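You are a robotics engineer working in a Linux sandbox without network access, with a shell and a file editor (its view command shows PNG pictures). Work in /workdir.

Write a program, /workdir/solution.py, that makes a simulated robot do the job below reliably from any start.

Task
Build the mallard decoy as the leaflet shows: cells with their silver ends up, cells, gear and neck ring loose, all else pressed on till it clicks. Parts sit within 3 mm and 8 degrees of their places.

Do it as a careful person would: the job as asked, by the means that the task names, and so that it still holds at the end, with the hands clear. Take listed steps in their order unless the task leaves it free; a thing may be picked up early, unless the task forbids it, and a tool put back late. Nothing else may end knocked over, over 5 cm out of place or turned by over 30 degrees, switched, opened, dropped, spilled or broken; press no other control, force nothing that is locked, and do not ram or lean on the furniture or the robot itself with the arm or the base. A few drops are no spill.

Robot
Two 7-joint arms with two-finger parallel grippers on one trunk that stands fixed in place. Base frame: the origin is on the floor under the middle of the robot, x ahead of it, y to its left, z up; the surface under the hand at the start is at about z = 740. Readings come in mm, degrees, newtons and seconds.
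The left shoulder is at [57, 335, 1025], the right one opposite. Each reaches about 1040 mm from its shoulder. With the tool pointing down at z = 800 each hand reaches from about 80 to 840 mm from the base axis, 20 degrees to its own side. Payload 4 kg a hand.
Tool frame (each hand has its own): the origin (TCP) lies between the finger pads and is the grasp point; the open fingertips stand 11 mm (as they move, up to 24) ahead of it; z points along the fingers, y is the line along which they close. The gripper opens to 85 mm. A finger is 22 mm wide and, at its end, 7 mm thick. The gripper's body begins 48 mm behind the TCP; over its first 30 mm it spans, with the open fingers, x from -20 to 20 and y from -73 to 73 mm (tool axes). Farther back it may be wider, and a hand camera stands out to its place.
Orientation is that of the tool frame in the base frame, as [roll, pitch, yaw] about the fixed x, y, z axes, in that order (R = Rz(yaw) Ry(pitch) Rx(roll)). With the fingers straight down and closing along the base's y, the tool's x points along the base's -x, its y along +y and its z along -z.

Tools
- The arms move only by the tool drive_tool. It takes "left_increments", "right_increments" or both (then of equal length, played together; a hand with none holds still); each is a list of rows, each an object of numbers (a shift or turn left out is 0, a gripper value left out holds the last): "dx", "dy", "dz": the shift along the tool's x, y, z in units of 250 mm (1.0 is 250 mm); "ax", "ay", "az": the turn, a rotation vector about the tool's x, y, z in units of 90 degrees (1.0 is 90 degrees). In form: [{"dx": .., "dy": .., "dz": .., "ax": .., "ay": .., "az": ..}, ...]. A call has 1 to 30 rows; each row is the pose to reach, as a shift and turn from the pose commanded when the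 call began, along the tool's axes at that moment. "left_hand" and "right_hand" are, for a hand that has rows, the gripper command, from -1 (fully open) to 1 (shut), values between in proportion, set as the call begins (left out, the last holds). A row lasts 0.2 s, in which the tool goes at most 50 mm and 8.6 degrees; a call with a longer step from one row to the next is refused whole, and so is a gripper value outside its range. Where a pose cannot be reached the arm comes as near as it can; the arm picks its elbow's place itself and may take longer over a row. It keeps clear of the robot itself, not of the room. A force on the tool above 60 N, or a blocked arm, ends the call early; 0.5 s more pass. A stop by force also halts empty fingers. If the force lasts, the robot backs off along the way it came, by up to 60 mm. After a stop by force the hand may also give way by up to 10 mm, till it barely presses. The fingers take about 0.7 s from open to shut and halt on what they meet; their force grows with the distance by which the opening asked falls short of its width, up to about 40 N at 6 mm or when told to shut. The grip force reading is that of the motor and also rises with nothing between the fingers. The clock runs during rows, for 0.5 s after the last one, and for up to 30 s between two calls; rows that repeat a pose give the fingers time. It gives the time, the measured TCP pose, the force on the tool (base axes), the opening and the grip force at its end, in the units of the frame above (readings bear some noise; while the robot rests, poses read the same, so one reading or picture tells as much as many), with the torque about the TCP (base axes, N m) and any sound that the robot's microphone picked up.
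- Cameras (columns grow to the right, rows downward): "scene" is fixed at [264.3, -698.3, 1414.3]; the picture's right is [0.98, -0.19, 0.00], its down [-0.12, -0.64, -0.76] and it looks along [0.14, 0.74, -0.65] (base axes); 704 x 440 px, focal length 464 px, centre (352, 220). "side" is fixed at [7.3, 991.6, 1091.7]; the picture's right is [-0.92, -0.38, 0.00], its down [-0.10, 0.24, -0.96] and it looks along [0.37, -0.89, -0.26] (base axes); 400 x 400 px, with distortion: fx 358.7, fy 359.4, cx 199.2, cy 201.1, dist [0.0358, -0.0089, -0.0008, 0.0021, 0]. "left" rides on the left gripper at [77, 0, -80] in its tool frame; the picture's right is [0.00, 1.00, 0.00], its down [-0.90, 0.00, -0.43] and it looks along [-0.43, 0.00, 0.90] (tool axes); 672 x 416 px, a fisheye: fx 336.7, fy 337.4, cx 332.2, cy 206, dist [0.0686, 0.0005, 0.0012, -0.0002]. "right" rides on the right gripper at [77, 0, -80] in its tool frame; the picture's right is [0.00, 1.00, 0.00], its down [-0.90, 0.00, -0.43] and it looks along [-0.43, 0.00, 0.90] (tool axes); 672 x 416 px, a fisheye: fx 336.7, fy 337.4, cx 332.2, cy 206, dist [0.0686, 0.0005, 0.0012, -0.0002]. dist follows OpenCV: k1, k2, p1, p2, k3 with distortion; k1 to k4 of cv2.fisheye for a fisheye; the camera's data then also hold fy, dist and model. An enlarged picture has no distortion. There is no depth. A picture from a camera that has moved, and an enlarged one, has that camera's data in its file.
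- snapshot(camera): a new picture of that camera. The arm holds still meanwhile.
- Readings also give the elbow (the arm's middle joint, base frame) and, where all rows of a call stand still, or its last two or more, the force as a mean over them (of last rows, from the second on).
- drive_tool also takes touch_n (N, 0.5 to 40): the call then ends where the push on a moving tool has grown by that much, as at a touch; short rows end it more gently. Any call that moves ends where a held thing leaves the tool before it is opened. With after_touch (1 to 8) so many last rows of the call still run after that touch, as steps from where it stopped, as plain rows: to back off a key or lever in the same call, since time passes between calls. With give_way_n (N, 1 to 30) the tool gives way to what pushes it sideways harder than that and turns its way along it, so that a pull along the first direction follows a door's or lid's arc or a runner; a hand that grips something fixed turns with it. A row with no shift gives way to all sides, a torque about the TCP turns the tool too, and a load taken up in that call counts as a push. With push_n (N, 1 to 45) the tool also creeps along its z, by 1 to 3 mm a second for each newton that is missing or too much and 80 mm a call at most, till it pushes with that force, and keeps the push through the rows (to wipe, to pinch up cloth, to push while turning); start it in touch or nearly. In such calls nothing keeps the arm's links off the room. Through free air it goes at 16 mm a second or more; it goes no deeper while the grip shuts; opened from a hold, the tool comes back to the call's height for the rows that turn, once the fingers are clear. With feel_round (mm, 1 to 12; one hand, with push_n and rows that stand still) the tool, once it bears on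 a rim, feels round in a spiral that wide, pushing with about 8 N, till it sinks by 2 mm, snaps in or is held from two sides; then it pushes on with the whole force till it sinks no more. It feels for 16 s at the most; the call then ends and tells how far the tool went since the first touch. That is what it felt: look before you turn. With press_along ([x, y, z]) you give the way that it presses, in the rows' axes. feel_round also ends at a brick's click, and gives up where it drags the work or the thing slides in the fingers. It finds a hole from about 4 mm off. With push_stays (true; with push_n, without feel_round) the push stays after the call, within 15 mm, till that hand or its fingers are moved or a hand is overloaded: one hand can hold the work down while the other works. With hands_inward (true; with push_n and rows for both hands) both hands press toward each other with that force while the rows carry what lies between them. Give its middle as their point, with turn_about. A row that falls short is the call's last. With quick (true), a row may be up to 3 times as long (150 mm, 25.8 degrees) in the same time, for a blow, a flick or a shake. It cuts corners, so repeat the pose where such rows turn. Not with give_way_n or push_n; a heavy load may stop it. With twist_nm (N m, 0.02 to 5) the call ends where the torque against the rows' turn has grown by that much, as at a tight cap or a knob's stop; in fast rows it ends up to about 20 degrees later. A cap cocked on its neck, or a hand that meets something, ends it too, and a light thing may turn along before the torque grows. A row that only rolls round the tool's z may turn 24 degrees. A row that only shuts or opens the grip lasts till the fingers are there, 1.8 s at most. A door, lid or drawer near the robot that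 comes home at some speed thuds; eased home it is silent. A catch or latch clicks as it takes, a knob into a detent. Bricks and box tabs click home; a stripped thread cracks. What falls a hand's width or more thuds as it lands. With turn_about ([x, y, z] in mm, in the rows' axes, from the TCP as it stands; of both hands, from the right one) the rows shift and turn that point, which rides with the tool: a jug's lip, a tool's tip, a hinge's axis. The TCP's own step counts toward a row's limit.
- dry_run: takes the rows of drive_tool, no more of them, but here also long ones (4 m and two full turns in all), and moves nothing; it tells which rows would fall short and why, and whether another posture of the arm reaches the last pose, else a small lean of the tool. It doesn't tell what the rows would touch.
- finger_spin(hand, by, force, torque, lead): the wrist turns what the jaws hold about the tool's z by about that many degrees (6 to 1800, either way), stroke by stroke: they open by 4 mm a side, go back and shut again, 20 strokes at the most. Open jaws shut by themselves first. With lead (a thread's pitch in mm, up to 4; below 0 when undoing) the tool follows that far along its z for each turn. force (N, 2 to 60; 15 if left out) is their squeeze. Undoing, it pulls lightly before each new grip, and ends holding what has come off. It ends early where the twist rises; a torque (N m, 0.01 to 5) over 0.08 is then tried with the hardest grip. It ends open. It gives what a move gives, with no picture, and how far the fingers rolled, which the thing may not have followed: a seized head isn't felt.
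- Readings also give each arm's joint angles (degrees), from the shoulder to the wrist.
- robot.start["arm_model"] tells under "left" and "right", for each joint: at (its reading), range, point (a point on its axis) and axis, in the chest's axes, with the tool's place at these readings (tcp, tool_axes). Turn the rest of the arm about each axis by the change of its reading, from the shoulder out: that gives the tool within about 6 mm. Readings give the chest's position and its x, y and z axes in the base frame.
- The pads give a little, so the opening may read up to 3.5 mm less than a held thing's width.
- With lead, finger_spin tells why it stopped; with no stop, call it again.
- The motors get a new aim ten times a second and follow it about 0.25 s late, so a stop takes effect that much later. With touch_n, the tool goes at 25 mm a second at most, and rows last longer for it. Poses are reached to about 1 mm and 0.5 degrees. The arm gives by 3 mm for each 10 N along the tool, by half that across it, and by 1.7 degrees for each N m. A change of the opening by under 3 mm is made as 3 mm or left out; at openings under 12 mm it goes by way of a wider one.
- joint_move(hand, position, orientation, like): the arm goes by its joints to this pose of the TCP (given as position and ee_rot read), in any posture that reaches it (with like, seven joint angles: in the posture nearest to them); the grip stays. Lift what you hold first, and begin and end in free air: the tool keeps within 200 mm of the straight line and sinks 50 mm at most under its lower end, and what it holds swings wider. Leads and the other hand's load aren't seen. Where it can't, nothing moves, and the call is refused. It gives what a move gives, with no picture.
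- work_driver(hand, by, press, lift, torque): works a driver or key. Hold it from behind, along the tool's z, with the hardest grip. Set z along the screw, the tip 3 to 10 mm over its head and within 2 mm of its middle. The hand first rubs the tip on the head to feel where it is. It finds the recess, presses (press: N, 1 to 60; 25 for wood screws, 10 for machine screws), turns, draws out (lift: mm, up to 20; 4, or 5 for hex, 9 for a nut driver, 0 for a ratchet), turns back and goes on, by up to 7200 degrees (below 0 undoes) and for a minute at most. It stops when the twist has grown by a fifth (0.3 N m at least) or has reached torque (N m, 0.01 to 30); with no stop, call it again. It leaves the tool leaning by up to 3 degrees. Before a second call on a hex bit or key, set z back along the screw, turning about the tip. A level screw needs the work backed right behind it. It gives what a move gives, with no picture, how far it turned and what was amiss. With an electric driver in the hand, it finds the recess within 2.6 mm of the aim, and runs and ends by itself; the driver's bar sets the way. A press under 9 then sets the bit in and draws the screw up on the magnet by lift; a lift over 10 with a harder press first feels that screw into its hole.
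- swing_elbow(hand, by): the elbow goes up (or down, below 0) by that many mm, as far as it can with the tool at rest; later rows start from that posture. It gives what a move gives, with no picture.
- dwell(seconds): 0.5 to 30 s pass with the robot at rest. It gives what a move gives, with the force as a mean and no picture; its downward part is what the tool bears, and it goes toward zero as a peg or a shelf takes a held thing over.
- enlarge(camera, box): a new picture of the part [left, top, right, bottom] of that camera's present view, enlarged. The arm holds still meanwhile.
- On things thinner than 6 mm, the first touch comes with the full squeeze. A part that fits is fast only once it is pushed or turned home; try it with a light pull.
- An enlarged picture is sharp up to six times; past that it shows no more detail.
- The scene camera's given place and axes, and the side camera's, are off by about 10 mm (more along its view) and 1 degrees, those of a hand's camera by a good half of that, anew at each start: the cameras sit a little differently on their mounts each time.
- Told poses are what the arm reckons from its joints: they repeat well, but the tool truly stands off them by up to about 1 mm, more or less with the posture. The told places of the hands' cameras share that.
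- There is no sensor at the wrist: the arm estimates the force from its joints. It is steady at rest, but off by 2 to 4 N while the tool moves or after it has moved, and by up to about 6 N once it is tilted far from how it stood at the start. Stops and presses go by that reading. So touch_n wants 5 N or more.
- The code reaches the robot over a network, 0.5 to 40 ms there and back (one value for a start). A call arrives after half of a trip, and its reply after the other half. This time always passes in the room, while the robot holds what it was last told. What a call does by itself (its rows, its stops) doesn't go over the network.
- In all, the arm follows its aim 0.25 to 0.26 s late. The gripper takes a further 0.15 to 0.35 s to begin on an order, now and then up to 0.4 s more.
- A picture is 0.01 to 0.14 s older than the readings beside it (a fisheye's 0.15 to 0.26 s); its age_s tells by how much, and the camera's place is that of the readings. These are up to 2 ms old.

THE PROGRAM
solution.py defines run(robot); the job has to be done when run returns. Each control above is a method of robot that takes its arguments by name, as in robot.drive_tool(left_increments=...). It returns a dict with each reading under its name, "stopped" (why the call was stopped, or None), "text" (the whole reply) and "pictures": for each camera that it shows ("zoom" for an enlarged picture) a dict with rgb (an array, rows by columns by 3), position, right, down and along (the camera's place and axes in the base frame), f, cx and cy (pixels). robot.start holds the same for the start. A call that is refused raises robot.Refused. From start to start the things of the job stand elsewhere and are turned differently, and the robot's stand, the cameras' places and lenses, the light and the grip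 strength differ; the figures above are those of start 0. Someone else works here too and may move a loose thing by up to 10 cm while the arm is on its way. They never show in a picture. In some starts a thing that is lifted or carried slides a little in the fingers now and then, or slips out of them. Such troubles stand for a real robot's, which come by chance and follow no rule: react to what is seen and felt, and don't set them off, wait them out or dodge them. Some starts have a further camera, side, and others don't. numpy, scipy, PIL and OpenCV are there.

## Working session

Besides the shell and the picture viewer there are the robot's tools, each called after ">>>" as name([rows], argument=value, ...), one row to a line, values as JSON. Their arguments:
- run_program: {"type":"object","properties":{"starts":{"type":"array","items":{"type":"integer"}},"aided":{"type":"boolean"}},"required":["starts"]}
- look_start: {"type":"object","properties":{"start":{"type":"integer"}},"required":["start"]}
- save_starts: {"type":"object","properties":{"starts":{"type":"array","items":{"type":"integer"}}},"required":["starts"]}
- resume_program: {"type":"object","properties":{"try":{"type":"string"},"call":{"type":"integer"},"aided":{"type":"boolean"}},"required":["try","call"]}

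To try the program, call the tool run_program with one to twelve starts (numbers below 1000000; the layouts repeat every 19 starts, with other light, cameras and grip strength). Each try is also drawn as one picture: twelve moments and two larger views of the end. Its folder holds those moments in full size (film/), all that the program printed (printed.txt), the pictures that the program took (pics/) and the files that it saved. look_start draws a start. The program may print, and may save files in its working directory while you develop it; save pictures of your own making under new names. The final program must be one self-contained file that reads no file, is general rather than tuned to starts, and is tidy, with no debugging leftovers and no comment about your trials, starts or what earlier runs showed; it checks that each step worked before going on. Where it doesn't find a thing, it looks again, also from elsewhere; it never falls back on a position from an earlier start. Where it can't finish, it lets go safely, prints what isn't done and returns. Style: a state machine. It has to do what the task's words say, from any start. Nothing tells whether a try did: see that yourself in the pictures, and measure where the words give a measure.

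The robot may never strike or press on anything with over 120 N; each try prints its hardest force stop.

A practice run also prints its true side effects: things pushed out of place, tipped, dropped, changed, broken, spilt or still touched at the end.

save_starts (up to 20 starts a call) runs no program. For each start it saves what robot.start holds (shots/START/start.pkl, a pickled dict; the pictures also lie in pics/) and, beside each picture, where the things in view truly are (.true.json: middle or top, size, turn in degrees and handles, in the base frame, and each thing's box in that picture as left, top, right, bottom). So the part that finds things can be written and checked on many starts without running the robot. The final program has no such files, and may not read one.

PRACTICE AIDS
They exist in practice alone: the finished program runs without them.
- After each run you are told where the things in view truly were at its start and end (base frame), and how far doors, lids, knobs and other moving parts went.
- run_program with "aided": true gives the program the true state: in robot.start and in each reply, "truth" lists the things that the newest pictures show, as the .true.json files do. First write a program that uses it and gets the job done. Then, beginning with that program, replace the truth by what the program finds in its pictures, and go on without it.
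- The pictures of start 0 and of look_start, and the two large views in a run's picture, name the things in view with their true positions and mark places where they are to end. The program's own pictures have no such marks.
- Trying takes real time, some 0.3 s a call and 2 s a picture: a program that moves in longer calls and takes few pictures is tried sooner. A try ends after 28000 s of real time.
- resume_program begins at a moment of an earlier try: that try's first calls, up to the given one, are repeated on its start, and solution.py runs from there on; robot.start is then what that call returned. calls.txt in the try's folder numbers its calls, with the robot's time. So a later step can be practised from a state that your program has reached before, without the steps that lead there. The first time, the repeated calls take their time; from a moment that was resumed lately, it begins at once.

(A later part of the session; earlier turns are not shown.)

```bash
cd /workdir && cat src/70_job.py
```

```text
# ----------------------------------------------------------------------------
# The job, as a state machine: each state is a method that returns the next one
# ----------------------------------------------------------------------------


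class Job:
    MOST_ATTEMPTS, MOST_MISSES = 14, 5
    GRIP_PRESS_N, FULL_PRESS_N = 26.0, 50.0
    # Turn, and shifts along the tool's x and y, of the poses from which a thing may be looked at.
    LOOKOUTS = ((0, 25, 0), (0, 65, 0), (0, -20, 0), (0, 25, 130), (0, 25, -130), (60, 25, 0), (-60, 25, 0))

    def __init__(self, robot):
        self.arms = [Arm(robot, hand) for hand in HANDS]
        self.arms[0].other, self.arms[1].other = self.arms[::-1]
        self.arm, self.scene = self.arms[0], Scene()
        self.views = []
        self.part = self.grip = self.stop = self.goal = self.lift = self.slide = None
        self.snaps = self.presses = self.misses = 0
        self.felt_home = False

    def run(self):
        state = self.survey
        while state is not None:
            state = state()

    # -- moves and looks that several states share ---------------------------

    def take(self, arm):
        """Makes an arm the working one, with the other out of its way."""
        if gap(arm.other.aim, arm.other.home)[0] > 10.0:
            arm.other.travel(arm.other.home, self.scene.terrain())
        self.arm = arm

    def go(self, goal, opening=None):
        return self.arm.travel(goal, self.scene.terrain(), opening)

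    def standoff(self, tool, opening):
        """The tool, drawn back along its z until the fingers are clear of everything."""
        tools = np.array([tool @ shift(z=-back) for back in range(10, 100, 4)])
        room = self.scene.terrain().headroom(apply(tools, hand_clouds(opening)[0]), 14)
        return tools[np.argmax(room >= min(8.0, room.max()))]

    def let_go(self):
        self.arm.set_opening(self.grip.opening)
        self.arm.move(self.standoff(self.arm.aim, self.grip.opening), 8.0)

    def lookouts(self, thing, point, tool, opening=None):
        """Poses near the tool's from which to look at a thing round a point, the best first."""
        arm, scene = self.arm, self.scene
        upright = turn(np.cross(tool[:3, 2], -Z), max(angle_between(tool[:3, 2], -Z) - 30.0, 0.0)) @ pose(tool[:3, :3])
        tools = np.array([shift(*point) @ upright @ turn(Z, yaw) @ shift(-x, -y, -130.0) for yaw, x, y in self.LOOKOUTS] + [tool])
        tools = arm.raised(tools, scene.terrain(), arm.cloud(opening or 0))
        sights = [scene.screen(Sight(t, arm.mount, round(opening or arm.width)), thing) for t in tools]
        shares = np.array([trace(sight, scene.body(thing.kind), thing.place, 200)[2] for sight in sights])
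        slants = np.array([angle_between(sight.camera[:3, 3] - point, Z) for sight in sights])
        merits = np.minimum(shares, 0.7) if thing.on_table else np.minimum(shares, 0.4) + np.minimum(slants, 24.0) / 40.0
        return tools[np.argsort(0.02 * np.arange(len(tools)) - merits - arm.reaches(tools))]

    def look(self, thing, point, tool, opening=None):
        """Goes to a lookout and follows all that it shows on the table; gives the view."""
        self.go(tool, opening)
        view = self.arm.photograph(point, min(thing.kind.body.radius + 80.0, 150.0))
        self.scene.update(view)
        return view

    def inspect(self, thing, point, tool, opening=None):
        return self.look(thing, point, self.lookouts(thing, point, tool, opening)[0], opening)

    def clicked(self):
        """Whether the part has been heard to snap in since it was brought to its seat."""
        return sum(arm.snaps for arm in self.arms) > self.snaps

    def holding(self):
        return abs(self.arm.width + 1.0 - self.grip.width) < 4.0

    def ill_held(self):
        """Whether the part has turned in the fingers or keeps missing its seat, so that it had better be taken anew."""
        return self.misses >= self.MOST_MISSES or gap(inverse(self.part.in_hand), self.grip.tool)[1] > 6.0

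    def placing(self, height):
        """The tool's pose that holds the part so high above its stop."""
        return shift(z=height) @ self.stop.located(self.scene.hull) @ self.goal @ inverse(self.part.in_hand)

    def height(self):
        """How far the held part is above its stop."""
        return self.arm.tool[2, 3] - self.placing(0.0)[2, 3]

    # -- getting to know the table --------------------------------------------

    def survey(self):
        for arm in self.arms:
            self.take(arm)
            for x in (400.0, 660.0):
                below = np.array([x, arm.side * 300.0, TABLE_Z])
                self.go(frame(-X, -Z, below + 540.0 * Z) @ inverse(CAMERA_MOUNT), FULL_OPENING)
                self.views.append((arm, arm.photograph(below, 400.0)))
        self.scene.detect([view for _, view in self.views], HULL, slack=8.0)
        return self.calibrate

    def calibrate(self):
        """Finds out how each camera sits on its hand, from three views of the hull."""
        hull, waiting = self.scene.hull, [arm for arm in self.arms if not arm.calibrated]
        if not waiting:
            return self.inventory
        hull.attempts += 1
        if hull.attempts > self.MOST_ATTEMPTS or not hull.seen and not self.search([hull]):
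            return self.give_up
        arm, deck, views, fits = waiting[-1], shift(*apply(hull.place, (0.0, 0.0, DECK))), [], []
        self.take(arm)
        for yaw, aside in ((-90.0, 0.0), (0.0, 130.0), (90.0, 0.0)):
            tool = arm.vantage(deck[:3, 3], 310.0, yaw * arm.side, -aside * arm.side)
            if tool is not None and self.go(tool):
                views.append(arm.photograph(deck[:3, 3], 190.0))
                fit = hunt(views[-1], HULL.body, hull.place, deck, (25, 25, 0, 0, 0, 3), (9, 9, 9, 1, 1, 2), keep=1)
                fits.append(refine(views[-1:], HULL.body, fit.place, deck, (9, 9, 9, 1, 1, 2), 1.5, 900))
                if fits[-1].support < Scene.KEPT:
                    hull.seen = False
                    return self.calibrate
        if len(fits) > 1:
            mount, misfit = calibrate(views, fits, deck)
            if misfit < 3.0:
                arm.mount, arm.calibrated = mount, True
                self.views += [(arm, view) for view in views]
        return self.calibrate

    def inventory(self):
        scene, views = self.scene, [view for _, view in self.views]
        for arm, view in self.views:
            view.camera = view.tool @ arm.mount
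        scene.follow(views[-1], scene.hull)
        scene.find_leaflet(views)
        for kind in sorted({t.kind for t in scene.parts + scene.others}, key=lambda k: -k.body.radius):
            scene.detect(views, kind)
        self.views = []
        self.search([t for t in (scene.hull, *scene.parts) if not t.seen])
        scene.stake_out()
        return self.choose

    def search(self, things):
        """Looks for things where they were last, then all over the table; tells whether all were found."""
        last = [t.middle * [1, 1, 0] + TABLE_Z * Z for t in things if t.place is not None]
        table = [np.array([x, side * y, TABLE_Z]) for side in BOTH_WAYS for x, y in
                 ((330, 130), (330, 450), (600, 450), (600, 130), (820, 400))]
        table.sort(key=lambda point: min((np.linalg.norm(point - p) for p in last), default=0.0))
        for point in last + table + last:
            if all(t.seen for t in things):
                break
            views = list(self.circle(point))
            for kind in sorted({t.kind for t in things}, key=lambda k: -k.body.radius):
                self.scene.detect(views, kind, around=point)
        return all(t.seen for t in things)

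    def circle(self, point):
        """Views of the table round a point from three sides."""
        for yaw, aside in ((0.0, 140.0), (0.0, -140.0), (75.0, 140.0)):
            for arm in sorted(self.arms, key=lambda arm: (arm.load is not None, -arm.side * point[1])):
                tool = arm.vantage(point, 400.0, yaw * arm.side, aside * arm.side)
                if tool is not None:
                    self.take(arm)
                    self.go(tool)
                    view = arm.photograph(point, 240.0)
                    self.scene.update(view)
                    yield view
                    break

    # -- one part after the other ---------------------------------------------

    def choose(self):
        """Decides what to do next about the first step that isn't done."""
        scene, hull = self.scene, self.scene.hull
        waiting = [part for part in scene.parts if part.seat is None]
        if not waiting:
            return self.finish
        step = next(step for step in STEPS if waiting[0].kind in step)
        due = [part for part in waiting if part.kind in step]
        if not self.search([t for t in (hull, *due) if not t.seen]):
            return self.give_up
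        awkward = [part for part in due if Planner(self.arms, scene, part).awkwardness() > Planner.AWKWARD]
        self.part = min(due, key=lambda part: (part.on_table, part in awkward, part is not self.part,
                                               np.linalg.norm(part.middle - hull.middle)))
        self.part.attempts += 1
        if self.part.attempts > self.MOST_ATTEMPTS:
            return self.give_up
        for arm in self.arms:
            if arm.load is not None:
                self.take(arm)
                return self.carry
        self.slide = Planner(self.arms, scene, hull).slide(due) if awkward else None
        if self.slide is not None and self.plan_grasp(hull) or self.plan_grasp(self.part):
            return self.approach
        return self.tow

    def plan_grasp(self, thing):
        plan = Planner(self.arms, self.scene, thing).pick()
        if plan is not None:
            self.part, self.grip = thing, plan[1]
            self.take(plan[0])
        return plan is not None

    def approach(self):
        """Looks at the part and its neighbours from above the grip."""
        part, grip, planned = self.part, self.grip, self.part.place
        self.inspect(part, apply(planned, grip.tool[:3, 3]), planned @ grip.tool, grip.opening)
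        if part.seen and max(gap(planned, part.place)) < 15.0 and Planner(self.arms, self.scene, part).allows(self.arm, grip):
            return self.grasp
        return self.choose

    def grasp(self):
        arm, scene, part, grip, planned = self.arm, self.scene, self.part, self.grip, self.part.place
        hover = self.standoff(planned @ grip.tool, grip.opening)
        if not self.go(hover):
            return self.choose
        if part.on_table:
            scene.follow(arm.photograph(apply(planned, grip.tool[:3, 3]), min(part.kind.body.radius + 25.0, 90.0)), part)
        if not part.seen or max(gap(planned, part.place)) > 4.0:
            return self.choose
        tool = part.place @ grip.tool
        if arm.feel(tool, 5.0) > 1.5:
            arm.move(hover, 8.0)
            return self.choose
        arm.set_opening(0.0)
        if not self.holding():
            self.let_go()
            return self.choose
        if part is scene.hull:
            return self.drag
        error = to_step(inverse(tool) @ arm.tool)
        if part.on_table:
            arm.move(shift(z=25.0) @ arm.aim, 8.0)
        elif arm.feel(shift(z=part.kind.entry + 15.0) @ arm.aim) > 15.0 and self.holding():
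            self.let_go()
            return self.press if part.kind.crown else self.choose
        scene.board(part, None)
        arm.load, part.in_hand, self.misses = part, shift(-error[0], 0.0, -error[2]) @ inverse(grip.tool), 0
        return self.carry

    def drag(self):
        """Slides the hull over the table to where there is room to work."""
        arm, hull, start = self.arm, self.scene.hull, self.arm.tool
        arm.move(shift(*self.slide) @ arm.aim, 8.0)
        self.scene.put(hull, shift(*((arm.tool - start)[:3, 3] * [1, 1, 0])) @ hull.place)
        self.let_go()
        self.inspect(hull, hull.middle, arm.aim)
        return self.choose

    def tow(self):
        """Draws a part that can't be gripped into the open, under the tips of the shut fingers."""
        part, planned = self.part, self.part.place
        plan = Planner(self.arms, self.scene, part).tow() if part.on_table else None
        if plan is None:
            return self.give_up
        arm, tool, way = plan
        self.take(arm)
        self.inspect(part, part.middle, tool, 0.0)
        if not part.seen or max(gap(planned, part.place)) > 4.0:
            return self.choose
        if self.go(shift(z=12.0) @ tool) and arm.feel(shift(z=-5.0) @ tool) < 9.0:
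            bearing = shift(z=arm.tool[2, 3] - tool[2, 3] - 5.0 * arm.GIVE) @ tool
            arm.play([bearing, *arm.steps(bearing, shift(*way) @ bearing, 4.0)])
            part.place = shift(*way) @ part.place
        arm.move(shift(z=25.0) @ arm.aim, 8.0)
        part.seen = False
        return self.choose

    def carry(self):
        """Takes the part to above its next stop and looks at both."""
        if not self.holding():
            return self.recover
        scene, part, planned = self.scene, self.part, self.scene.hull.place
        self.stop, self.goal, self.lift = Planner(self.arms, scene, part).place(self.arm, self.grip, self.ill_held())
        if not self.stop.on_hull:
            return self.set_down
        view = self.inspect(scene.hull, apply(self.stop.located(scene.hull), part.kind.entry * Z), self.placing(0.0))
        if not self.holding():
            return self.recover
        scene.follow_load(view, part)
        return self.insert if scene.hull.seen and max(gap(planned, scene.hull.place)) < 10.0 else self.choose

    def set_down(self):
        """Stands or lays the part on the table, to be taken anew."""
        arm, scene, part = self.arm, self.scene, self.part
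        arrived = self.go(self.placing(self.lift + 25.0))
        if not self.holding():
            return self.recover
        if not arrived:
            return self.choose
        scene.follow_load(arm.photograph(apply(arm.tool @ part.in_hand, part.kind.body.centre), part.kind.body.radius + 30.0), part)
        arm.move(self.placing(self.lift + 12.0), 5.0)
        arm.feel(self.placing(self.lift - 1.5 * (self.lift == 0.0)))
        if self.height() > self.lift + 5.0:
            arm.move(self.placing(self.lift + 40.0))
            return self.choose
        scene.put(part, self.stop.place)
        arm.load = part.in_hand = None
        self.let_go()
        return self.choose

    def insert(self):
        """Looks at the part over its seat, and feels it in; after a miss it tries again, a little aside."""
        arm, scene, part, kind = self.arm, self.scene, self.part, self.part.kind
        arrived = self.go(self.placing(kind.entry + 8.0))
        if not self.holding():
            return self.recover
        mouth = apply(self.stop.located(scene.hull), kind.entry * Z)
        view = arm.photograph(mouth, kind.body.radius + 40.0)
        scene.follow_load(view, part, self.misses > 0)
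        if (not scene.follow_hull(view, mouth) or not arrived or self.ill_held()
                or max(gap(arm.aim, self.placing(kind.entry + 8.0))) > 8.0):
            return self.choose
        self.snaps, self.presses = sum(arm.snaps for arm in self.arms), 0
        aside = shift(*apply(turn(Z, 120.0 * self.misses + 50.0 * part.attempts), 0.8 * (self.misses > 1) * X))
        arm.move(aside @ self.placing(kind.entry + 3.0), 3.0)
        arm.feel(aside @ self.placing(self.lift - 1.0 * (self.lift == 0.0)), 2.0)
        if self.lift == 0.0 and self.height() < kind.entry - 2.0 and not self.clicked():
            arm.press(self.GRIP_PRESS_N if kind.clicks else 12.0, self.placing(-0.7 if kind.clicks else 1.5)[2, 3])
        self.felt_home = self.height() < 2.0
        if self.clicked() or self.height() < max(kind.entry - 7.0, self.lift + 2.0, 3.0):
            return self.release
        self.misses += 1
        arm.move(self.placing(kind.entry + 8.0), 5.0)
        return self.insert

    def release(self):
        self.scene.board(self.part, self.stop.place @ self.goal)
        self.arm.load = self.part.in_hand = None
        self.let_go()
        return self.check

    def check(self):
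        """Looks whether the part sits in its seat."""
        scene, part, kind = self.scene, self.part, self.part.kind
        views = (self.look(part, part.middle, tool) for tool in self.lookouts(part, part.middle, self.arm.aim)[:3])
        shown = any(scene.follow_rider(view, part) for view in views)
        distance, angle = gap(self.stop.place @ self.goal, part.on_hull)
        if self.clicked() if kind.clicks else shown and distance < (6.0 if self.felt_home else 2.5) and angle < 45.0:
            part.seat = self.stop.place
            scene.board(part, part.seat @ self.goal)
        elif not shown:
            scene.board(part, None)
            part.seen = False
        elif kind.crown and angle < 10.0 and self.presses < 2:
            return self.press
        return self.choose

    def press(self):
        """Presses the part home with shut fingers."""
        part, kind = self.part, self.part.kind
        proud = part.on_hull[2, 3] - self.stop.place[2, 3]
        plan = Planner(self.arms, self.scene, part).fingertip(apply(part.place, kind.crown), -proud * Z)
        self.presses += 1
        if plan is None:
            return self.choose
        arm, tool = plan
        self.take(arm)
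        if self.go(shift(z=12.0) @ tool, 0.0):
            home = tool[2, 3] - proud
            arm.feel(shift(z=-proud - 3.0) @ tool)
            if not self.clicked():
                arm.press(self.FULL_PRESS_N, home + (-4.0 if kind.clicks else 1.5))
            self.felt_home = abs(arm.tool[2, 3] - home) < 2.0
            arm.move(shift(z=20.0) @ tool)
        return self.check

    def recover(self):
        """The part is no longer in the hand."""
        arm, part = self.arm, self.part
        part.place, part.seen = part.kind.level(arm.tool @ part.in_hand), False
        arm.load = part.in_hand = None
        return self.choose

    def give_up(self):
        """Puts what is in a hand back where it came from."""
        for arm in self.arms:
            if arm.load is not None:
                self.take(arm)
                tool = arm.load.place @ inverse(arm.load.in_hand)
                self.go(shift(z=25.0) @ tool)
                arm.feel(tool)
                arm.load.in_hand = arm.load = None
                self.let_go()
        print("Not done:", ", ".join(part.kind.name for part in self.scene.parts if part.seat is None))
        return self.finish

    def finish(self):
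        for arm in self.arms:
            arm.travel(arm.home, self.scene.terrain())


def run(robot):
    Job(robot).run()
```

```bash
cd /workdir && cat src/40_vision.py
```

```text
# ----------------------------------------------------------------------------
# Fitting bodies to the edges in pictures
# ----------------------------------------------------------------------------


class Sight:
    """A pinhole camera on a hand, with the things that may hide others from it."""

    def __init__(self, tool, mount, opening, focal=300.0, middle=(360.0, 180.0), size=(720, 360)):
        self.tool, self.camera = tool, tool @ mount
        self.focal, self.middle, self.size = focal, np.array(middle), np.array(size)
        self.blockers = [(hand_body(opening), tool)]

    def project(self, points):
        local = (points - self.camera[:3, 3]) @ self.camera[:3, :3]
        return self.focal * local[..., :2] / np.maximum(local[..., 2:], 1.0) + self.middle

    def onto_level(self, pixels, z):
        """Where the rays of pixels meet the level z."""
        flat = (np.asarray(pixels, float) - self.middle) / self.focal
        rays = flat @ self.camera[:3, :2].T + self.camera[:3, 2]
        return self.camera[:3, 3] + rays * (z - self.camera[2, 3]) / np.minimum(rays[..., 2:], -0.05)

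    def scale(self, point):
        """Pixels per millimetre at a point."""
        return self.focal / np.maximum((point - self.camera[:3, 3]) @ self.camera[:3, 2], 30.0)

    def frames(self, points):
        pixels = self.project(points)
        return ((pixels > 4.0) & (pixels < self.size - 5.0)).all(-1)

    def hidden(self, points, margin=1.0):
        hidden = np.zeros(len(points), bool)
        for body, place in self.blockers:
            into = inverse(place)
            eye, local = apply(into, self.camera[:3, 3]), apply(into, points)
            near = np.linalg.norm(np.cross(unit(local - eye), body.centre - eye), axis=1) < body.radius + margin
            if (near & ~hidden).any():
                hidden[near] |= body.hides(eye, local[near], margin)
        return hidden


class View(Sight):
    """A sight with its picture."""

    FAINT_EDGE = 0.16
    ORIENTATIONS = 8
    WOOD = np.array([0.82, 0.686, 0.49], np.float32)
    # Hue, saturation and value of each colour, once the picture is balanced on the table's wood.
    COLOURS = {
        "red": ((-15, 0.38, 0.3), (11.5, 1.0, 9.0)),
        "orange": ((12, 0.6, 0.25), (25, 1.0, 0.85)),
        "chestnut": ((8, 0.3, 0.22), (23, 0.6, 0.68)),
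        "taupe": ((12, 0.12, 0.25), (45, 0.33, 0.74)),
        "wood": ((28, 0.3, 0.5), (41, 0.55, 1.05)),
        "yellow": ((43, 0.35, 0.7), (68, 1.0, 9.0)),
        "pale": ((37.5, 0.13, 0.86), (68, 0.38, 9.0)),
        "green": ((105, 0.18, 0.12), (165, 1.0, 0.9)),
        "blue": ((198, 0.25, 0.2), (222, 1.0, 9.0)),
        "violet": ((223, 0.17, 0.4), (250, 1.0, 9.0)),
        "black": ((-60, 0.0, 0.0), (300, 0.34, 0.43)),
        "steel": ((-60, 0.0, 0.5), (300, 0.22, 9.0)),
        "white": ((-60, 0.0, 0.76), (300, 0.2, 9.0)),
    }

    def __init__(self, picture, tool, mount, opening):
        self.rgb = picture["rgb"]
        super().__init__(tool, mount, opening, picture["f"], (picture["cx"] - 0.5, picture["cy"] - 0.5), self.rgb.shape[1::-1])
        tone = cv2.GaussianBlur(np.sqrt(self.rgb.astype(np.float32) + 8.0), (0, 0), 1.3)
        gx, gy = (cv2.Sobel(tone, -1, *order, scale=1 / 8) for order in ((1, 0), (0, 1)))
        self.tensor = np.dstack([(gx * gx).sum(2), (gx * gy).sum(2), (gy * gy).sum(2)])
        self.coarse_maps = {}

    @cached_property
    def hsv(self):
        rgb = cv2.GaussianBlur(self.rgb.astype(np.float32) / 255.0, (0, 0), 1.0)
        wood = cv2.inRange(cv2.cvtColor(rgb, cv2.COLOR_RGB2HSV), (22, 0.22, 0.45), (50, 0.6, 1.0)) > 0
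        if wood.mean() > 0.05:
            rgb *= self.WOOD / np.median(rgb[wood], 0)
        hsv = cv2.cvtColor(rgb, cv2.COLOR_RGB2HSV)
        hsv[..., 0] = (hsv[..., 0] + 60.0) % 360.0 - 60.0
        return hsv

    def mask(self, colour, blockers=None):
        """The pixels of a colour, but for those of the blockers."""
        mask = cv2.inRange(self.hsv, *self.COLOURS[colour])
        for body, place in self.blockers if blockers is None else blockers:
            for solid in body.solids:
                pixels = np.clip(self.project(apply(place, solid)), -1e4, 1e4).astype(np.int32)
                outline = cv2.convexHull(pixels)
                cv2.fillConvexPoly(mask, outline, 0)
                cv2.polylines(mask, [outline], True, 0, 5)
        return mask

    def sample(self, image, points):
        """What an image of the picture's size holds at points; 0 beyond its border."""
        pixels = np.clip(np.rint(self.project(points)) + 1, 0, self.size + 1).astype(int)
        return np.pad(image, 1)[pixels[..., 1], pixels[..., 0]]

    @cached_property
    def over_table(self):
        """The pixels within the outline of the broad stretches of wood."""
        wood = cv2.morphologyEx(cv2.inRange(self.hsv, *self.COLOURS["wood"]), cv2.MORPH_OPEN, np.ones((9, 9), np.uint8))
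        _, labels, stats, _ = cv2.connectedComponentsWithStats(wood)
        areas = stats[:, cv2.CC_STAT_AREA] * (np.arange(len(stats)) > 0)
        broad = cv2.findNonZero((areas > 0.2 * areas.max())[labels].astype(np.uint8))
        if broad is None or self.scale(self.onto_level(self.size / 2, TABLE_Z)) > 1.8:
            return np.ones(wood.shape, bool)
        return cv2.fillConvexPoly(np.zeros_like(wood), cv2.convexHull(broad), 1) > 0

    def patches(self, colour):
        """The middle and the area, in pixels, of each patch of a colour on the table."""
        mask = cv2.morphologyEx(self.mask(colour), cv2.MORPH_OPEN, np.ones((3, 3), np.uint8))
        _, _, stats, middles = cv2.connectedComponentsWithStats(mask)
        middles, areas = middles[1:], stats[1:, cv2.CC_STAT_AREA]
        on_table = self.over_table[middles[:, 1].astype(int), middles[:, 0].astype(int)]
        return middles[on_table], areas[on_table]

    @staticmethod
    def across(tensor, nx, ny):
        """The squared contrast of edges that face the way (nx, ny)."""
        along = tensor[..., 0] * nx * nx + 2 * tensor[..., 1] * nx * ny + tensor[..., 2] * ny * ny
        return np.maximum(4 * along - 3 * (tensor[..., 0] + tensor[..., 2]), 0.0)

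    def coarse_edges(self, cell):
        """Edge evidence for each orientation, on a grid of cells that many pixels wide."""
        if cell not in self.coarse_maps:
            maps = []
            for t in np.arange(self.ORIENTATIONS) * np.pi / self.ORIENTATIONS:
                contrast = self.across(self.tensor, np.float32(math.cos(t)), np.float32(math.sin(t)))
                evidence = cv2.dilate(contrast / (contrast + np.float32(4 * self.FAINT_EDGE ** 2)),
                                      np.ones((cell | 1, cell | 1), np.uint8))[::cell, ::cell]
                maps.append(np.pad(cv2.GaussianBlur(evidence, (3, 3), 0.7), 1, constant_values=0.1))
            self.coarse_maps[cell] = np.array(maps)
        return self.coarse_maps[cell]

    def edges_near(self, pixels, normals, reach, keep=5):
        """Offsets and strengths of the edges that cross each normal within reach pixels."""
        steps = np.arange(-reach - 1, reach + 2, dtype=np.float32)
        grid = (pixels[:, None] + steps[:, None] * normals[:, None]).astype(np.float32)
        tensor = cv2.remap(self.tensor, grid, None, cv2.INTER_LINEAR)
        contrast = np.sqrt(self.across(tensor, normals[:, :1], normals[:, 1:]))
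        before, here, after = contrast[:, :-2], contrast[:, 1:-1], contrast[:, 2:]
        strength = np.where((here > before) & (here >= after), here ** 2 / (here ** 2 + self.FAINT_EDGE ** 2), 0.0)
        offsets = steps[1:-1] + 0.5 * (before - after) / np.minimum(before - 2 * here + after, -1e-6)
        best = np.argsort(-strength * (1.0 - 0.5 * np.abs(steps[1:-1]) / reach), 1)[:, :keep]
        return np.take_along_axis(offsets, best, 1), np.take_along_axis(strength, best, 1)


def trace(view, body, place, count, framed=True):
    """About count points on the visible edges of a body, and the edges' normals in the picture.

    Also gives the share of the edges that is neither hidden by other things nor out of the picture,
    and their length in pixels.
    """
    vertices = apply(place, body.vertices)
    pixels = view.project(vertices)
    loops = [loop[cv2.convexHull(pixels[loop].astype(np.float32), returnPoints=False)[:, 0]]
             for loop in body.outlines] + body.lines
    starts, ends = np.concatenate(loops), np.concatenate([np.roll(loop, -1) for loop in loops])
    chords = pixels[ends] - pixels[starts]
    lengths = np.linalg.norm(chords, axis=1)
    reached = np.cumsum(lengths)
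    marks = (np.arange(count) + 0.5) * reached[-1] / count
    side = np.searchsorted(reached, marks)
    back = ((reached[side] - marks) / lengths[side])[:, None]
    points = vertices[ends[side]] * (1 - back) + vertices[starts[side]] * back
    into = inverse(place)
    own = ~body.hides(apply(into, view.camera[:3, 3]), apply(into, points))
    seen = own & ~view.hidden(points) & (view.frames(points) | (not framed))
    normals = unit(chords[side] @ [[0.0, 1.0], [-1.0, 0.0]])
    return points[seen], normals[seen], seen.sum() / max(own.sum(), 1), reached[-1] * seen.mean()


def lattice(span, pitch):
    """The points of a grid that reaches that far each way along each axis."""
    ranges = [np.linspace(-s, s, 2 * math.ceil(s / p - 0.3) + 1) if s > 0.3 * p else np.zeros(1)
              for s, p in np.broadcast(span, pitch)]
    return np.stack(np.meshgrid(*ranges), -1).reshape(-1, len(ranges))


def twisted(place, axes, twists):
    """The pose, turned about the axes by each rotation vector."""
    return [axes @ from_step(np.r_[0.0, 0.0, 0.0, twist]) @ inverse(axes) @ place for twist in twists]


def sweep(views, body, places, shifts, step, apart, keep):
    """The best of the poses at their best shifts, judged to about step mm; they differ by apart degrees or more."""
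    cells = [max(round(step * view.scale(apply(places[0], body.centre))), 2) for view in views]
    found = []
    for place in places:
        merits = []
        for view, cell in zip(views, cells):
            maps = view.coarse_edges(cell)
            points, normals, *_ = trace(view, body, place, int(60 + 25 * len(body.lines) ** 0.8), framed=False)
            slants = np.rint(np.arctan2(normals[:, 1], normals[:, 0]) / np.pi * len(maps)).astype(int) % len(maps)
            spots = np.rint(view.project(points + shifts[:, None]) / cell).astype(int) + 1
            spots = np.clip(spots, 0, np.array(maps.shape[:0:-1]) - 1)
            merits.append(maps[slants, spots[..., 1], spots[..., 0]])
        if np.hstack(merits).shape[1] >= 10 * len(views):
            merit = np.hstack(merits).mean(1)
            found.append((merit.max(), shift(*shifts[merit.argmax()]) @ place))
    best = []
    for _, place in sorted(found, key=lambda f: -f[0]):
        if len(best) < keep and all(gap(place, other)[1] > apart for other in best):
            best.append(place)
    return best


@dataclass(eq=False)
class Fit:
    """A body's pose, how well a picture bears it out (0 to 1), and how much of it the picture shows."""

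    place: np.ndarray
    support: float = 0.0
    share: float = 0.0
    length: float = 0.0
    information: np.ndarray = None

    @property
    def telling(self):
        """Whether the picture shows enough of the body to judge by."""
        return self.share > 0.5 or self.length > 220.0

    @property
    def evidence(self):
        """Millimetres of edge that speak for the pose, less those that speak against it."""
        return (self.support - 0.45) * self.length


def measure(view, body, place, axes, reach, count):
    """For points on a body's edges: how they move with each step along the axes, and the edges near them (mm)."""
    points, normals, share, length = trace(view, body, place, count)
    if len(points) < 12:
        return None
    scale, pixels = view.scale(apply(place, body.centre)), view.project(points)
    moves = [axes[:3, k] for k in range(3)]
    moves += [np.cross(axes[:3, k], points - axes[:3, 3]) * np.pi / 180 for k in range(3)]
    rows = np.stack([((view.project(points + 0.01 * m) - pixels) * normals).sum(1) for m in moves], 1)
    offsets, strengths = view.edges_near(pixels, normals, math.ceil(reach * scale) + 2)
    return rows / (0.01 * scale), offsets / scale, strengths, [share], [length / scale]


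def refine(views, body, place, axes, spread, reach=2.0, count=400):
    """Pulls a pose onto the edges within reach mm; spread tells how far it may be off along the axes."""
    prior, stiffness = place, np.diag(1.0 / np.maximum(spread, 1e-3) ** 2)
    noise = max(body.roughness, 0.9 / np.mean([view.scale(apply(place, body.centre)) for view in views]))
    for width in (max(reach, 3 * noise), max(reach / 3, 2 * noise), 2 * noise):
        measures = [m for view in views if (m := measure(view, body, place, axes, 2 * width, count))]
        if not measures:
            return Fit(prior)
        rows, offsets, strengths, shares, lengths = map(np.concatenate, zip(*measures))
        strayed = to_step(inverse(axes) @ place @ inverse(prior) @ axes)
        step = np.zeros(6)
        for sigma in np.geomspace(width, max(width / 3, noise), 8):
            match = strengths * np.exp(-0.5 * ((offsets - (rows @ step)[:, None]) / sigma) ** 2)
            weights = match / (match.sum(1, keepdims=True) + 0.15) * 30.0 / (count * noise ** 2)
            information = rows.T @ (rows * weights.sum(1)[:, None])
            step = np.linalg.solve(information + stiffness, rows.T @ (weights * offsets).sum(1) - stiffness @ strayed)
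        place = axes @ from_step(step) @ inverse(axes) @ place
    misfit = (offsets - (rows @ step)[:, None]) / max(0.3, 1.5 * noise)
    support = (strengths * np.exp(-0.5 * misfit ** 2)).max(1).mean()
    return Fit(place, support, shares.max(), lengths.sum(), information)


def hunt(view, body, guess, axes, span, spread, keep=3):
    """The best fit round a guess: span gives the shifts and turns along the axes."""
    middle = apply(guess, body.centre)
    step = max(3.0 / view.scale(middle), 1.0, body.radius / 30.0, max(span[:3]) / 14.0)
    pitch = math.degrees(1.5 * step / (body.radius + np.linalg.norm(middle - axes[:3, 3])))
    places = sweep([view], body, twisted(guess, axes, lattice(span[3:], pitch)),
                   lattice(span[:3], step) @ axes[:3, :3].T, step, 2.5 * pitch, keep)
    pivots = [shift(*(apply(place @ inverse(guess), axes[:3, 3]) - axes[:3, 3])) @ axes for place in places]
    fits = [refine([view], body, place, pivot, spread, 1.3 * step) for place, pivot in zip(places, pivots)]
    return max(fits, key=lambda f: f.evidence, default=Fit(guess))


def tumble(views, body, attitudes, points, spread):
    """The best fit in any of the attitudes, or between them, with their origin near one of the points."""
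    middle, pitch, step = points.mean(0), ATTITUDE_PITCH, body.radius / 7.0
    places = sweep(views, body, [shift(*middle) @ a for a in attitudes], points - middle, step, 1.0, 12)
    for keep in (5, 3):
        pitch, step = pitch / 2.5, step / 1.8
        places = [near for place in places
                  for near in twisted(place, shift(*apply(place, body.centre)), lattice([pitch] * 3, pitch))]
        places = sweep(views, body, places, lattice([2 * step] * 3, step), step, 3 * pitch, keep) if places else []
    places += [place @ shift(*body.centre) @ turn(axis, 180) @ shift(*-body.centre) for place in places for axis in (X, Y)]
    fits = [refine(views, body, place, shift(*apply(place, body.centre)), spread, 2 * step) for place in places]
    return max(fits, key=lambda f: f.evidence, default=Fit(np.eye(4)))


def calibrate(views, fits, axes):
    """The camera's mount that lets free fits of one thing on the table agree, and their worst misfit."""
    loose = np.diag([0.3, 0.3, 0.3, 0.03, 0.03, 0.03]) ** 2
    weights = [np.linalg.cholesky(np.linalg.inv(np.linalg.inv(f.information + 1e-6 * np.eye(6)) + loose)).T for f in fits]
    level = shift(*fits[0].place[:2, 3], TABLE_Z) @ turn(Z, heading(fits[0].place[:, 0]))

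    def misfits(x):
        mount, place = CAMERA_MOUNT @ from_step(x[:6]), level @ from_step(x[6:])
        steps = [to_step(inverse(axes) @ v.tool @ mount @ inverse(v.camera) @ f.place @ inverse(place) @ axes)
                 for v, f in zip(views, fits)]
        return np.concatenate([x / [6, 6, 6, 0.6, 0.6, 0.6, 50, 50, 0.4, 0.05, 0.05, 10],
                               *(w @ step for w, step in zip(weights, steps))])

    found = least_squares(misfits, np.zeros(12))
    return CAMERA_MOUNT @ from_step(found.x[:6]), np.abs(found.fun[12:]).max()
```

```bash
cd /workdir && cat src/50_arm.py src/60_planner.py
```

```text
# ----------------------------------------------------------------------------
# One arm with its hand and camera
# ----------------------------------------------------------------------------


class Arm:
    ROW_KEYS = ("dx", "dy", "dz", "ax", "ay", "az")
    ROW_UNITS = np.array([250.0, 250.0, 250.0, 90.0, 90.0, 90.0])
    ROW_SHIFT, ROW_TURN = 45.0, 8.3
    HEADROOM, CRUISING_HEIGHT, JOINT_SAG = 25.0, 80.0, 35.0
    TOUCH_N = 7.0
    GIVE = 0.65  # mm for each newton of push
    SCATTER = np.array([0.4, 0.4, 0.4, 0.12, 0.12, 0.12])  # of the poses that are reached

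    def __init__(self, robot, hand):
        start = robot.start
        chest = pose(np.array(start["chest axes"]).T, start["chest position"])
        self.robot, self.hand = robot, hand
        self.side = 1.0 if hand == "left" else -1.0
        self.kinematics = Kinematics(start["arm_model"][hand], chest)
        self.home = frame(-Y, -Z, (380.0, self.side * 500.0, TABLE_Z + 350.0))
        lens = start["pictures"][hand]
        self.lens = lens["f"], lens["dist"][0], np.array([lens["cx"], lens["cy"]]), np.array(lens["rgb"].shape[1::-1])
        self.mount, self.calibrated = CAMERA_MOUNT, False
        self.snaps, self.load, self.other, self.settled = 0, None, None, False
        self.halted(start)

    def read(self, reply):
        rotation = Rotation.from_euler("xyz", reply[f"{self.hand}_ee_rot"], degrees=True).as_matrix()
        self.tool = pose(rotation, reply[f"{self.hand}_position"])
        self.joints = np.array(reply[f"{self.hand}_joint angles"], float)
        self.force = np.array(reply[f"{self.hand}_contact_force"], float)
        self.width = float(reply[f"{self.hand}_gripper_width"])

    def halted(self, reply):
        """A stop leaves the commanded pose, from which all rows count, about where the tool stands."""
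        self.read(reply)
        self.aim, self.certainty = self.tool, np.zeros((6, 6))
        self.reckon()

    def reckon(self):
        """Draws the commanded pose toward the poses that were reached in free air since the last stop."""
        rows = np.eye(6)
        rows[:3, 3:] = np.radians(np.cross(np.eye(3), self.aim[:3, 3])).T
        rows /= self.SCATTER[:, None]
        miss = np.r_[(self.tool - self.aim)[:3, 3], to_step(self.tool @ inverse(self.aim))[3:]] / self.SCATTER
        self.certainty = 0.95 * self.certainty + rows.T @ rows
        self.aim, self.reckoned_at = from_step(np.linalg.solve(self.certainty, rows.T @ miss)) @ self.aim, self.tool

    def moved(self, reply, goal):
        """Takes in the reply to a move; tells whether the move ran to its end."""
        self.read(reply)
        self.aim, self.settled = goal, False
        self.snaps += any(sound in str(reply.get("heard")) for sound in ("snap", "click"))
        if reply["stopped"]:
            self.halted(reply)
            self.other.halted(reply)
        return not reply["stopped"]

    def drive(self, poses, opening=None, touch=None):
        """Plays one row for each pose; tells whether the call ran to its end."""
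        start = self.aim
        rows = [dict(zip(self.ROW_KEYS, map(float, to_step(inverse(start) @ p) / self.ROW_UNITS))) for p in poses]
        order = {f"{self.hand}_increments": rows}
        if opening is not None:
            order[f"{self.hand}_hand"] = float(np.clip(1.0 - 2.0 * opening / FULL_OPENING, -1.0, 1.0))
        if touch is not None:
            order["touch_n"] = touch
        reply = self.robot.drive_tool(**order)
        if not self.moved(reply, poses[-1]) and "row's line" in reply["stopped"]:
            way, goal = unit(poses[-1][:3, 3] - start[:3, 3]), poses[-1][:3, 3]
            self.aim = pose(self.aim[:3, :3], goal + way * ((self.tool[:3, 3] - goal) @ way))
        return not reply["stopped"]

    def play(self, poses, opening=None, touch=None):
        return all(self.drive(poses[i:i + 24], opening, touch) for i in range(0, len(poses), 24))

    def steps(self, a, b, pitch):
        distance, angle = gap(a, b)
        return line(a, b, max(1, math.ceil(distance / pitch), math.ceil(angle / self.ROW_TURN)))

    def move(self, goal, pitch=15.0):
        """Goes straight to the goal by pitch mm a row; tells whether nothing stopped it."""
        return self.play(self.steps(self.aim, goal, pitch))

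    def feel(self, goal, pitch=3.0):
        """Goes straight to the goal till it touches something; tells how far it stayed short."""
        self.play(self.steps(self.aim, goal, pitch), touch=self.TOUCH_N)
        return gap(self.aim, goal)[0]

    def set_opening(self, opening):
        self.drive([self.aim], opening)

    def press(self, force, floor):
        """Pushes straight down till something snaps in, or the force or the height of the floor is reached; then lets up."""
        snaps, start, idle = self.snaps, self.aim, self.force
        for _ in range(14):
            if self.snaps > snaps or self.force[2] > min(idle[2] + force, 54.0) or self.tool[2, 3] < floor:
                break
            push = self.force - idle
            step = np.r_[0.25 * push[:2], -np.clip(self.GIVE * (force + 1.0 - push[2]), 1.0, 4.0)]
            if not self.drive([shift(*step) @ self.aim] * 2):
                break
        self.move(shift(z=self.tool[2, 3] - start[2, 3] + 0.3) @ start, 8.0)

    def cloud(self, opening=0):
        """Points all over the hand and what it holds, in the tool frame."""
        load = [apply(self.load.in_hand, self.load.kind.body.cloud)] if self.load else []
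        return np.vstack([*hand_clouds(round(max(self.width, opening))), *load])

    def posture_for(self, goal):
        postures, costs = self.kinematics.solve(goal)
        costs = costs[0] + np.abs(postures[0] - self.joints).max(1) / 200.0
        return postures[0, costs.argmin()]

    def reaches(self, tools):
        return np.isfinite(self.kinematics.solve(tools)[1].min(1))

    def raised(self, tools, terrain, cloud):
        """The poses, high enough for a cloud of points in the tool frame to travel, and within reach."""
        tools, points = tools.copy(), apply(tools, cloud)
        lack = np.maximum(self.HEADROOM - terrain.headroom(points, 30), TABLE_Z + self.CRUISING_HEIGHT - points[..., 2].min(-1))
        tools[..., 2, 3] += np.maximum(lack, 0.0)
        return self.kinematics.within_reach(tools)

    def route(self, goal, terrain, cloud):
        """Rows that follow the joints' direct way to the goal, raised over what stands beneath."""
        posture = self.posture_for(goal)
        shares = np.linspace(0.0, 1.0, 12 + int(np.abs(posture - self.joints).max()))
        tools = self.kinematics.forward(self.joints + shares[:, None] * (posture - self.joints))[0]
        first, last = to_step(inverse(tools[0]) @ self.aim), to_step(inverse(tools[-1]) @ goal)
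        tools = tools @ np.array([from_step(first + s * (last - first)) for s in shares])
        lifts = ndimage.maximum_filter1d(self.raised(tools, terrain, cloud)[:, 2, 3] - tools[:, 2, 3], 7)
        tools[:, 2, 3] += np.minimum(np.maximum.accumulate(lifts), np.maximum.accumulate(lifts[::-1])[::-1])
        way = [self.aim, *self.kinematics.within_reach(tools), goal]
        way = [p for a, b in zip(way, way[1:]) for p in line(a, b, 1 + int(gap(a, b)[0] / 6.0))]
        rows, anchor = [], self.aim
        for here, ahead in zip(way, way[1:]):
            distance, angle = gap(anchor, ahead)
            if distance > self.ROW_SHIFT or angle > self.ROW_TURN:
                rows.append(here)
                anchor = here
        return rows + [goal]

    def travel(self, goal, terrain, opening=None):
        """Goes through free air to above the goal and feels its way down; tells whether it got there."""
        cloud = self.cloud(opening or 0)
        above = self.raised(goal, terrain, cloud)
        if not self.play(self.route(above, terrain, cloud), opening):
            return False
        if not (self.arrived() or self.drive([above] * 3) and self.arrived() or self.untwist(above, terrain, cloud)):
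            return False
        return gap(above, goal)[0] < 1.0 or self.feel(goal, 5.0) < 1.0 and self.arrived()

    def arrived(self):
        """Whether the tool stands where it was sent, in free air."""
        distance, angle = gap(self.tool, self.aim)
        there = distance < 2.5 + 0.007 * gap(self.tool, self.reckoned_at)[0] and angle < 1.5
        if there:
            self.reckon()
        return there

    def untwist(self, goal, terrain, cloud):
        """Goes to the goal by the joints, where the arm could not follow the rows; tells whether it got there."""
        begin, posture = self.joints, self.posture_for(goal)
        vias = np.linspace(begin, posture, 1 + math.ceil(np.abs(posture - begin)[:6].max() / 40.0))
        tools = self.raised(np.array([self.tool, *self.kinematics.forward(vias[1:-1])[0], goal]), terrain, cloud)
        for via, tool in zip(vias, self.kinematics.within_reach(shift(z=self.JOINT_SAG) @ tools)):
            angles = Rotation.from_matrix(tool[:3, :3]).as_euler("xyz", degrees=True)
            try:
                reply = self.robot.joint_move(hand=self.hand, position=tool[:3, 3].tolist(),
                                              orientation=angles.tolist(), like=via.tolist())
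            except self.robot.Refused:
                return False
            if not self.moved(reply, tool):
                return False
        return self.move(goal) and self.arrived()

    def vantage(self, point, height, yaw, aside=0.0):
        """The least leaning pose, if there is one, whose camera looks at a point from that height."""
        out = unit((point - self.kinematics.shoulder) * [1, 1, 0])
        tools = np.array([frame(np.cross(-Z, out), -Z, point) @ turn(Y, lean) @ turn(Z, yaw) @ shift(0, aside, 0)
                          @ shift(z=-height / math.cos(math.radians(lean))) @ turn(Y, 18) @ shift(*-CAMERA_MOUNT[:3, 3])
                          for lean in (0, 10, 20, 30, 40, -10)])
        return next(iter(tools[self.reaches(tools)]), None)

    def photograph(self, point, radius):
        """A view of a ball round a point, from where the hand stands."""
        if not self.settled:
            self.read(self.robot.dwell(seconds=0.5))
            self.settled = True
        focal, bulge, middle, size = self.lens
        local = apply(inverse(self.tool @ self.mount), point)
        off_axis = math.atan2(math.hypot(*local[:2]), local[2])
        half = np.clip(math.atan2(radius, np.linalg.norm(local)) * focal, 36.0, size[1] / 2)
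        centre = np.clip(middle + unit(local[:2]) * off_axis * (1 + bulge * off_axis ** 2) * focal, half, size - half)
        picture = self.robot.enlarge(camera=self.hand, box=[int(v) for v in (*(centre - half), *(centre + half))])["pictures"]["zoom"]
        axes = Rotation.from_matrix(np.column_stack([picture[k] for k in ("right", "down", "along")]))
        self.tool = pose(axes.as_matrix() @ CAMERA_MOUNT[:3, :3].T, self.tool[:3, 3])
        return View(picture, self.tool, self.mount, round(self.width))


# ----------------------------------------------------------------------------
# Choosing hands, grips and the stops at which a part is regripped
# ----------------------------------------------------------------------------


@dataclass(eq=False)
class Stop:
    """A pose for a part: in the hull's frame, or in the base frame for one on the table."""

    place: np.ndarray
    on_hull: bool = False

    def located(self, hull):
        return hull.place @ self.place if self.on_hull else self.place


class Planner:
    REGRIP = 5.0
    AWKWARD, HOPELESS = 5.0, 20.0
    WORKPLACE = np.array([480.0, 0.0])

    def __init__(self, arms, scene, part):
        self.arms, self.scene, self.part, self.kind = arms, scene, part, part.kind
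        self.terrain, self.grips = scene.terrain(part), list(part.kind.grips)
        self.most_slant = 0.6 if part.kind.askew(part.place) else 0.2
        if part is scene.hull:
            self.grips += [replace(grip, tool=rider.on_hull @ grip.tool, cost=1.0)
                           for rider in scene.riders if rider.kind is BACK and rider.seat is not None for grip in BACK.grips]
        if not np.isfinite(self.taking(self.grips).min()):
            self.grips += part.kind.cramped_grips + self.handiest(part.kind.odd_grips)

    def handiest(self, grips):
        """The best of the grips with which the part can be taken where it is: three for each attitude of the tool."""
        costs, attitudes = self.taking(grips).min((0, 1)) if grips else [], {}
        for i in np.argsort(costs)[:np.isfinite(costs).sum()]:
            attitudes.setdefault(grips[i].tool[:3, :3].tobytes(), []).append(grips[i])
        return [grip for alike in attitudes.values() for grip in alike[:3]]

    @cached_property
    def seats(self):
        """The free seats in which the part keeps clear of what stands round the hull."""
        scene = self.scene
        around = scene.terrain(self.part, scene.hull, *scene.riders)
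        return [Stop(seat, True) for seat in self.kind.seats if not any(seat is t.seat for t in scene.parts)
                and around.headroom(apply(scene.hull.place @ seat, self.kind.body.cloud), 14) > 5.0]

    @cached_property
    def waysides(self):
        """The poses on the table in which the part can be let go and taken anew."""
        kind = self.kind
        return [Stop(shift(x, y, TABLE_Z) @ turn(Z, yaw) @ rest) for rest in kind.rests
                for x, y in self.scene.free_spots(self.terrain, np.hypot(*apply(rest, kind.body.points).T[:2]).max() + 32.0)
                for yaw in range(0, 360 // kind.turns if rest is kind.rests[0] else 360, 30)]

    def rate(self, tools, grip, most_lift, on_hull):
        """Costs [pose, arm] of holding the tool so, and how far above each pose it has to stay."""
        lean = np.degrees(np.arccos(np.clip(-tools[:, 2, 2], -1.0, 1.0)))
        costs, lifts = np.full((len(tools), len(self.arms)), np.inf), np.zeros(len(tools))
        chosen = np.flatnonzero((lean < 68.0) & (np.abs(tools[:, 2, 1]) < self.most_slant))
        if not len(chosen):
            return costs, lifts
        tools, (pads, rest) = tools[chosen], hand_clouds(grip.opening)
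        pads, rest = apply(tools, pads + Z * (fingertip(grip.width) - fingertip(grip.opening))), apply(tools, rest)
        room = self.terrain.headroom
        lift = np.maximum(np.maximum(0.6 - room(pads, 2), 5.0 - room(rest, 8)), 0.0)
        cost = (lean[chosen] / np.where(on_hull[chosen], 20.0, 35.0)) ** 2 + (tools[:, 2, 1] / 0.3) ** 2
        cost += grip.cost + lift / 8.0 + 1.0 * (lift > 0.0)
        cost += 1.0 * (room(pads, 4) + lift < 0.0) + 0.5 * (room(pads, 8) + lift < 0.0)
        cost += 1.0 * (room(rest, 14) + lift < 4.0) + 0.5 * (room(rest, 30) + lift < 4.0)
        cost[lift > most_lift[chosen]] = np.inf
        for i, arm in enumerate(self.arms):
            strain = [arm.kinematics.solve(t)[1].min(1) for t in (tools, tools @ shift(z=-60.0), shift(z=60.0) @ tools)]
            costs[chosen, i] = cost + sum(strain) / 3.0
        lifts[chosen] = lift
        return costs, lifts

    def tabulate(self, stops, grips):
        """Costs [stop, symmetry, arm, grip] and lifts [stop, symmetry, grip]."""
        kind = self.kind
        places = np.array([stop.located(self.scene.hull) for stop in stops]).reshape(-1, 1, 4, 4) @ kind.symmetries
        on_hull = np.repeat([stop.on_hull for stop in stops], kind.turns)
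        rated = [self.rate((places @ grip.tool).reshape(-1, 4, 4), grip, np.where(on_hull, kind.early, kind.drop), on_hull)
                 for grip in grips]
        costs, lifts = (np.stack(column, -1) for column in zip(*rated))
        return costs.reshape(len(stops), kind.turns, *costs.shape[1:]), lifts.reshape(len(stops), kind.turns, len(grips))

    def outlook(self, stops):
        """What remains to be paid from each stop, and from each [arm, grip]."""
        costs, lifts = self.tabulate(stops, self.grips)
        placing, taking = costs.min(1), np.where(lifts[:, :, None] > 0.0, np.inf, costs).min(1)
        seat = np.array([stop.on_hull for stop in stops], bool)
        values = np.where(seat, 0.0, np.inf)
        for _ in range(4):
            onward = (placing + values[:, None, None]).min(0, initial=np.inf)
            values = np.where(seat, 0.0, self.REGRIP + (taking + onward).min((1, 2)))
        return values, onward

    def taking(self, grips):
        """Costs [symmetry, arm, grip] of taking the part where it is."""
        costs, lifts = self.tabulate([Stop(self.part.place)], grips)
        return np.where(lifts[0, :, None] > 0.0, np.inf, costs[0])

    def allows(self, arm, grip):
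        return np.isfinite(self.taking([grip])[0, self.arms.index(arm), 0])

    def awkwardness(self):
        """The cost of the best way into a seat, if the part can be taken at all."""
        graspable = np.isfinite(self.taking(self.grips).min())
        return min(self.outlook(self.seats)[1].min(), self.HOPELESS) if graspable else self.HOPELESS

    def cheapest(self, costs):
        if np.isfinite(costs.min()):
            symmetry, arm, index = np.unravel_index(costs.argmin(), costs.shape)
            grip = self.grips[index]
            return self.arms[arm], replace(grip, tool=self.kind.symmetries[symmetry] @ grip.tool)

    def pick(self):
        """The arm and the grip with which to take the part, or None."""
        costs = self.taking(self.grips)
        if self.kind is HULL:
            return self.cheapest(costs)
        total = costs + self.outlook(self.seats)[1]
        if total.min() > costs.min() + self.REGRIP + 1.0:
            total = costs + self.outlook(self.seats + self.waysides)[1]
        return self.cheapest(total)

    def place(self, arm, grip, on_table):
        """The stop for the part in an arm's hand, the symmetry to arrive in and the lift; at worst, where it came from."""
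        held, stops = [replace(grip, tool=inverse(self.part.in_hand))], self.seats
        costs, lifts = self.tabulate(stops, held)
        total = costs[..., self.arms.index(arm), 0]
        if on_table or total.min(initial=np.inf) > self.REGRIP + 1.0:
            stops = self.seats + self.waysides
            costs, lifts = self.tabulate(stops, held)
            total = costs[..., self.arms.index(arm), 0] + np.minimum(self.outlook(stops)[0], 100.0)[:, None]
            total[:len(self.seats) * on_table] = np.inf
        if np.isfinite(total.min(initial=np.inf)):
            stop, symmetry = np.unravel_index(total.argmin(), total.shape)
            return stops[stop], self.kind.symmetries[symmetry], lifts[stop, symmetry, 0]
        return Stop(self.part.place), np.eye(4), 0.0

    def fingertip(self, start, way):
        """The arm and the tool's pose with which shut fingers go that way from a point, or None."""
        tools = np.array([shift(*start) @ turn(Z, yaw) @ frame(Y, -Z) @ turn(Y, lean) @ shift(z=-fingertip(0))
                          for yaw in range(0, 360, 15) for lean in (0, -12, 12, -24, 24)])
        costs = sum(self.rate(shift(*(share * way)) @ tools, Grip(None, 0, 0), np.full(len(tools), 1.5), np.ones(len(tools), bool))[0]
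                    for share in (0.0, 0.5, 1.0))
        if np.isfinite(costs.min()):
            index, arm = np.unravel_index(costs.argmin(), costs.shape)
            return self.arms[arm], tools[index]

    def tow(self):
        """The arm, the pose of shut fingers on the part, and the way that draws it into the open; or None."""
        points = apply(self.part.place, self.kind.body.skin)
        top = np.r_[self.part.middle[:2], points[np.linalg.norm((points - self.part.middle)[:, :2], axis=1) < 11.0, 2].max()]
        ways = np.array([apply(turn(Z, yaw), 35.0 * X) for yaw in range(0, 360, 20)])
        cloud = apply(self.part.place, self.kind.body.cloud)
        room = self.terrain.elbow_room(cloud + ways[:, None, None] * np.array([0.3, 0.6, 1.0])[:, None, None]).min(2).sum(1)
        inward = self.scene.overstep(top + ways) <= max(self.scene.overstep(top), 0.0)
        for way in ways[np.argsort(-room * inward)[:4]]:
            plan = self.fingertip(top, way)
            if plan is not None:
                return *plan, way

    def slide(self, parts):
        """A shift of the hull over free table that makes the parts less awkward to fit, or None."""
        scene, hull, start = self.scene, self.scene.hull, self.scene.hull.place
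        around = scene.terrain(hull, *scene.riders)
        cloud = apply(start, scene.laden_hull.cloud)
        shifts = np.array([(x, y, 0.0) for x in range(-240, 121, 40) for y in range(-160, 161, 40) if x or y])
        shifts = sorted(shifts, key=lambda s: np.linalg.norm(start[:2, 3] + s[:2] - self.WORKPLACE) + 0.3 * np.linalg.norm(s))
        free = (s for s in shifts if scene.overstep(start[:3, 3] + s) < 0.0 and around.lets_pass(cloud, s))
        best, least = None, np.inf
        for s in (np.zeros(3), *islice(free, 12)):
            scene.put(hull, shift(*s) @ start)
            cost = sum(max(Planner(self.arms, scene, part).awkwardness() - self.AWKWARD / 2, 0.0) for part in parts)
            scene.put(hull, start)
            if cost < least:
                best, least = (s, cost - 1.0) if s.any() else (None, cost - 2.0)
            if least <= 0.0:
                break
        return best
```

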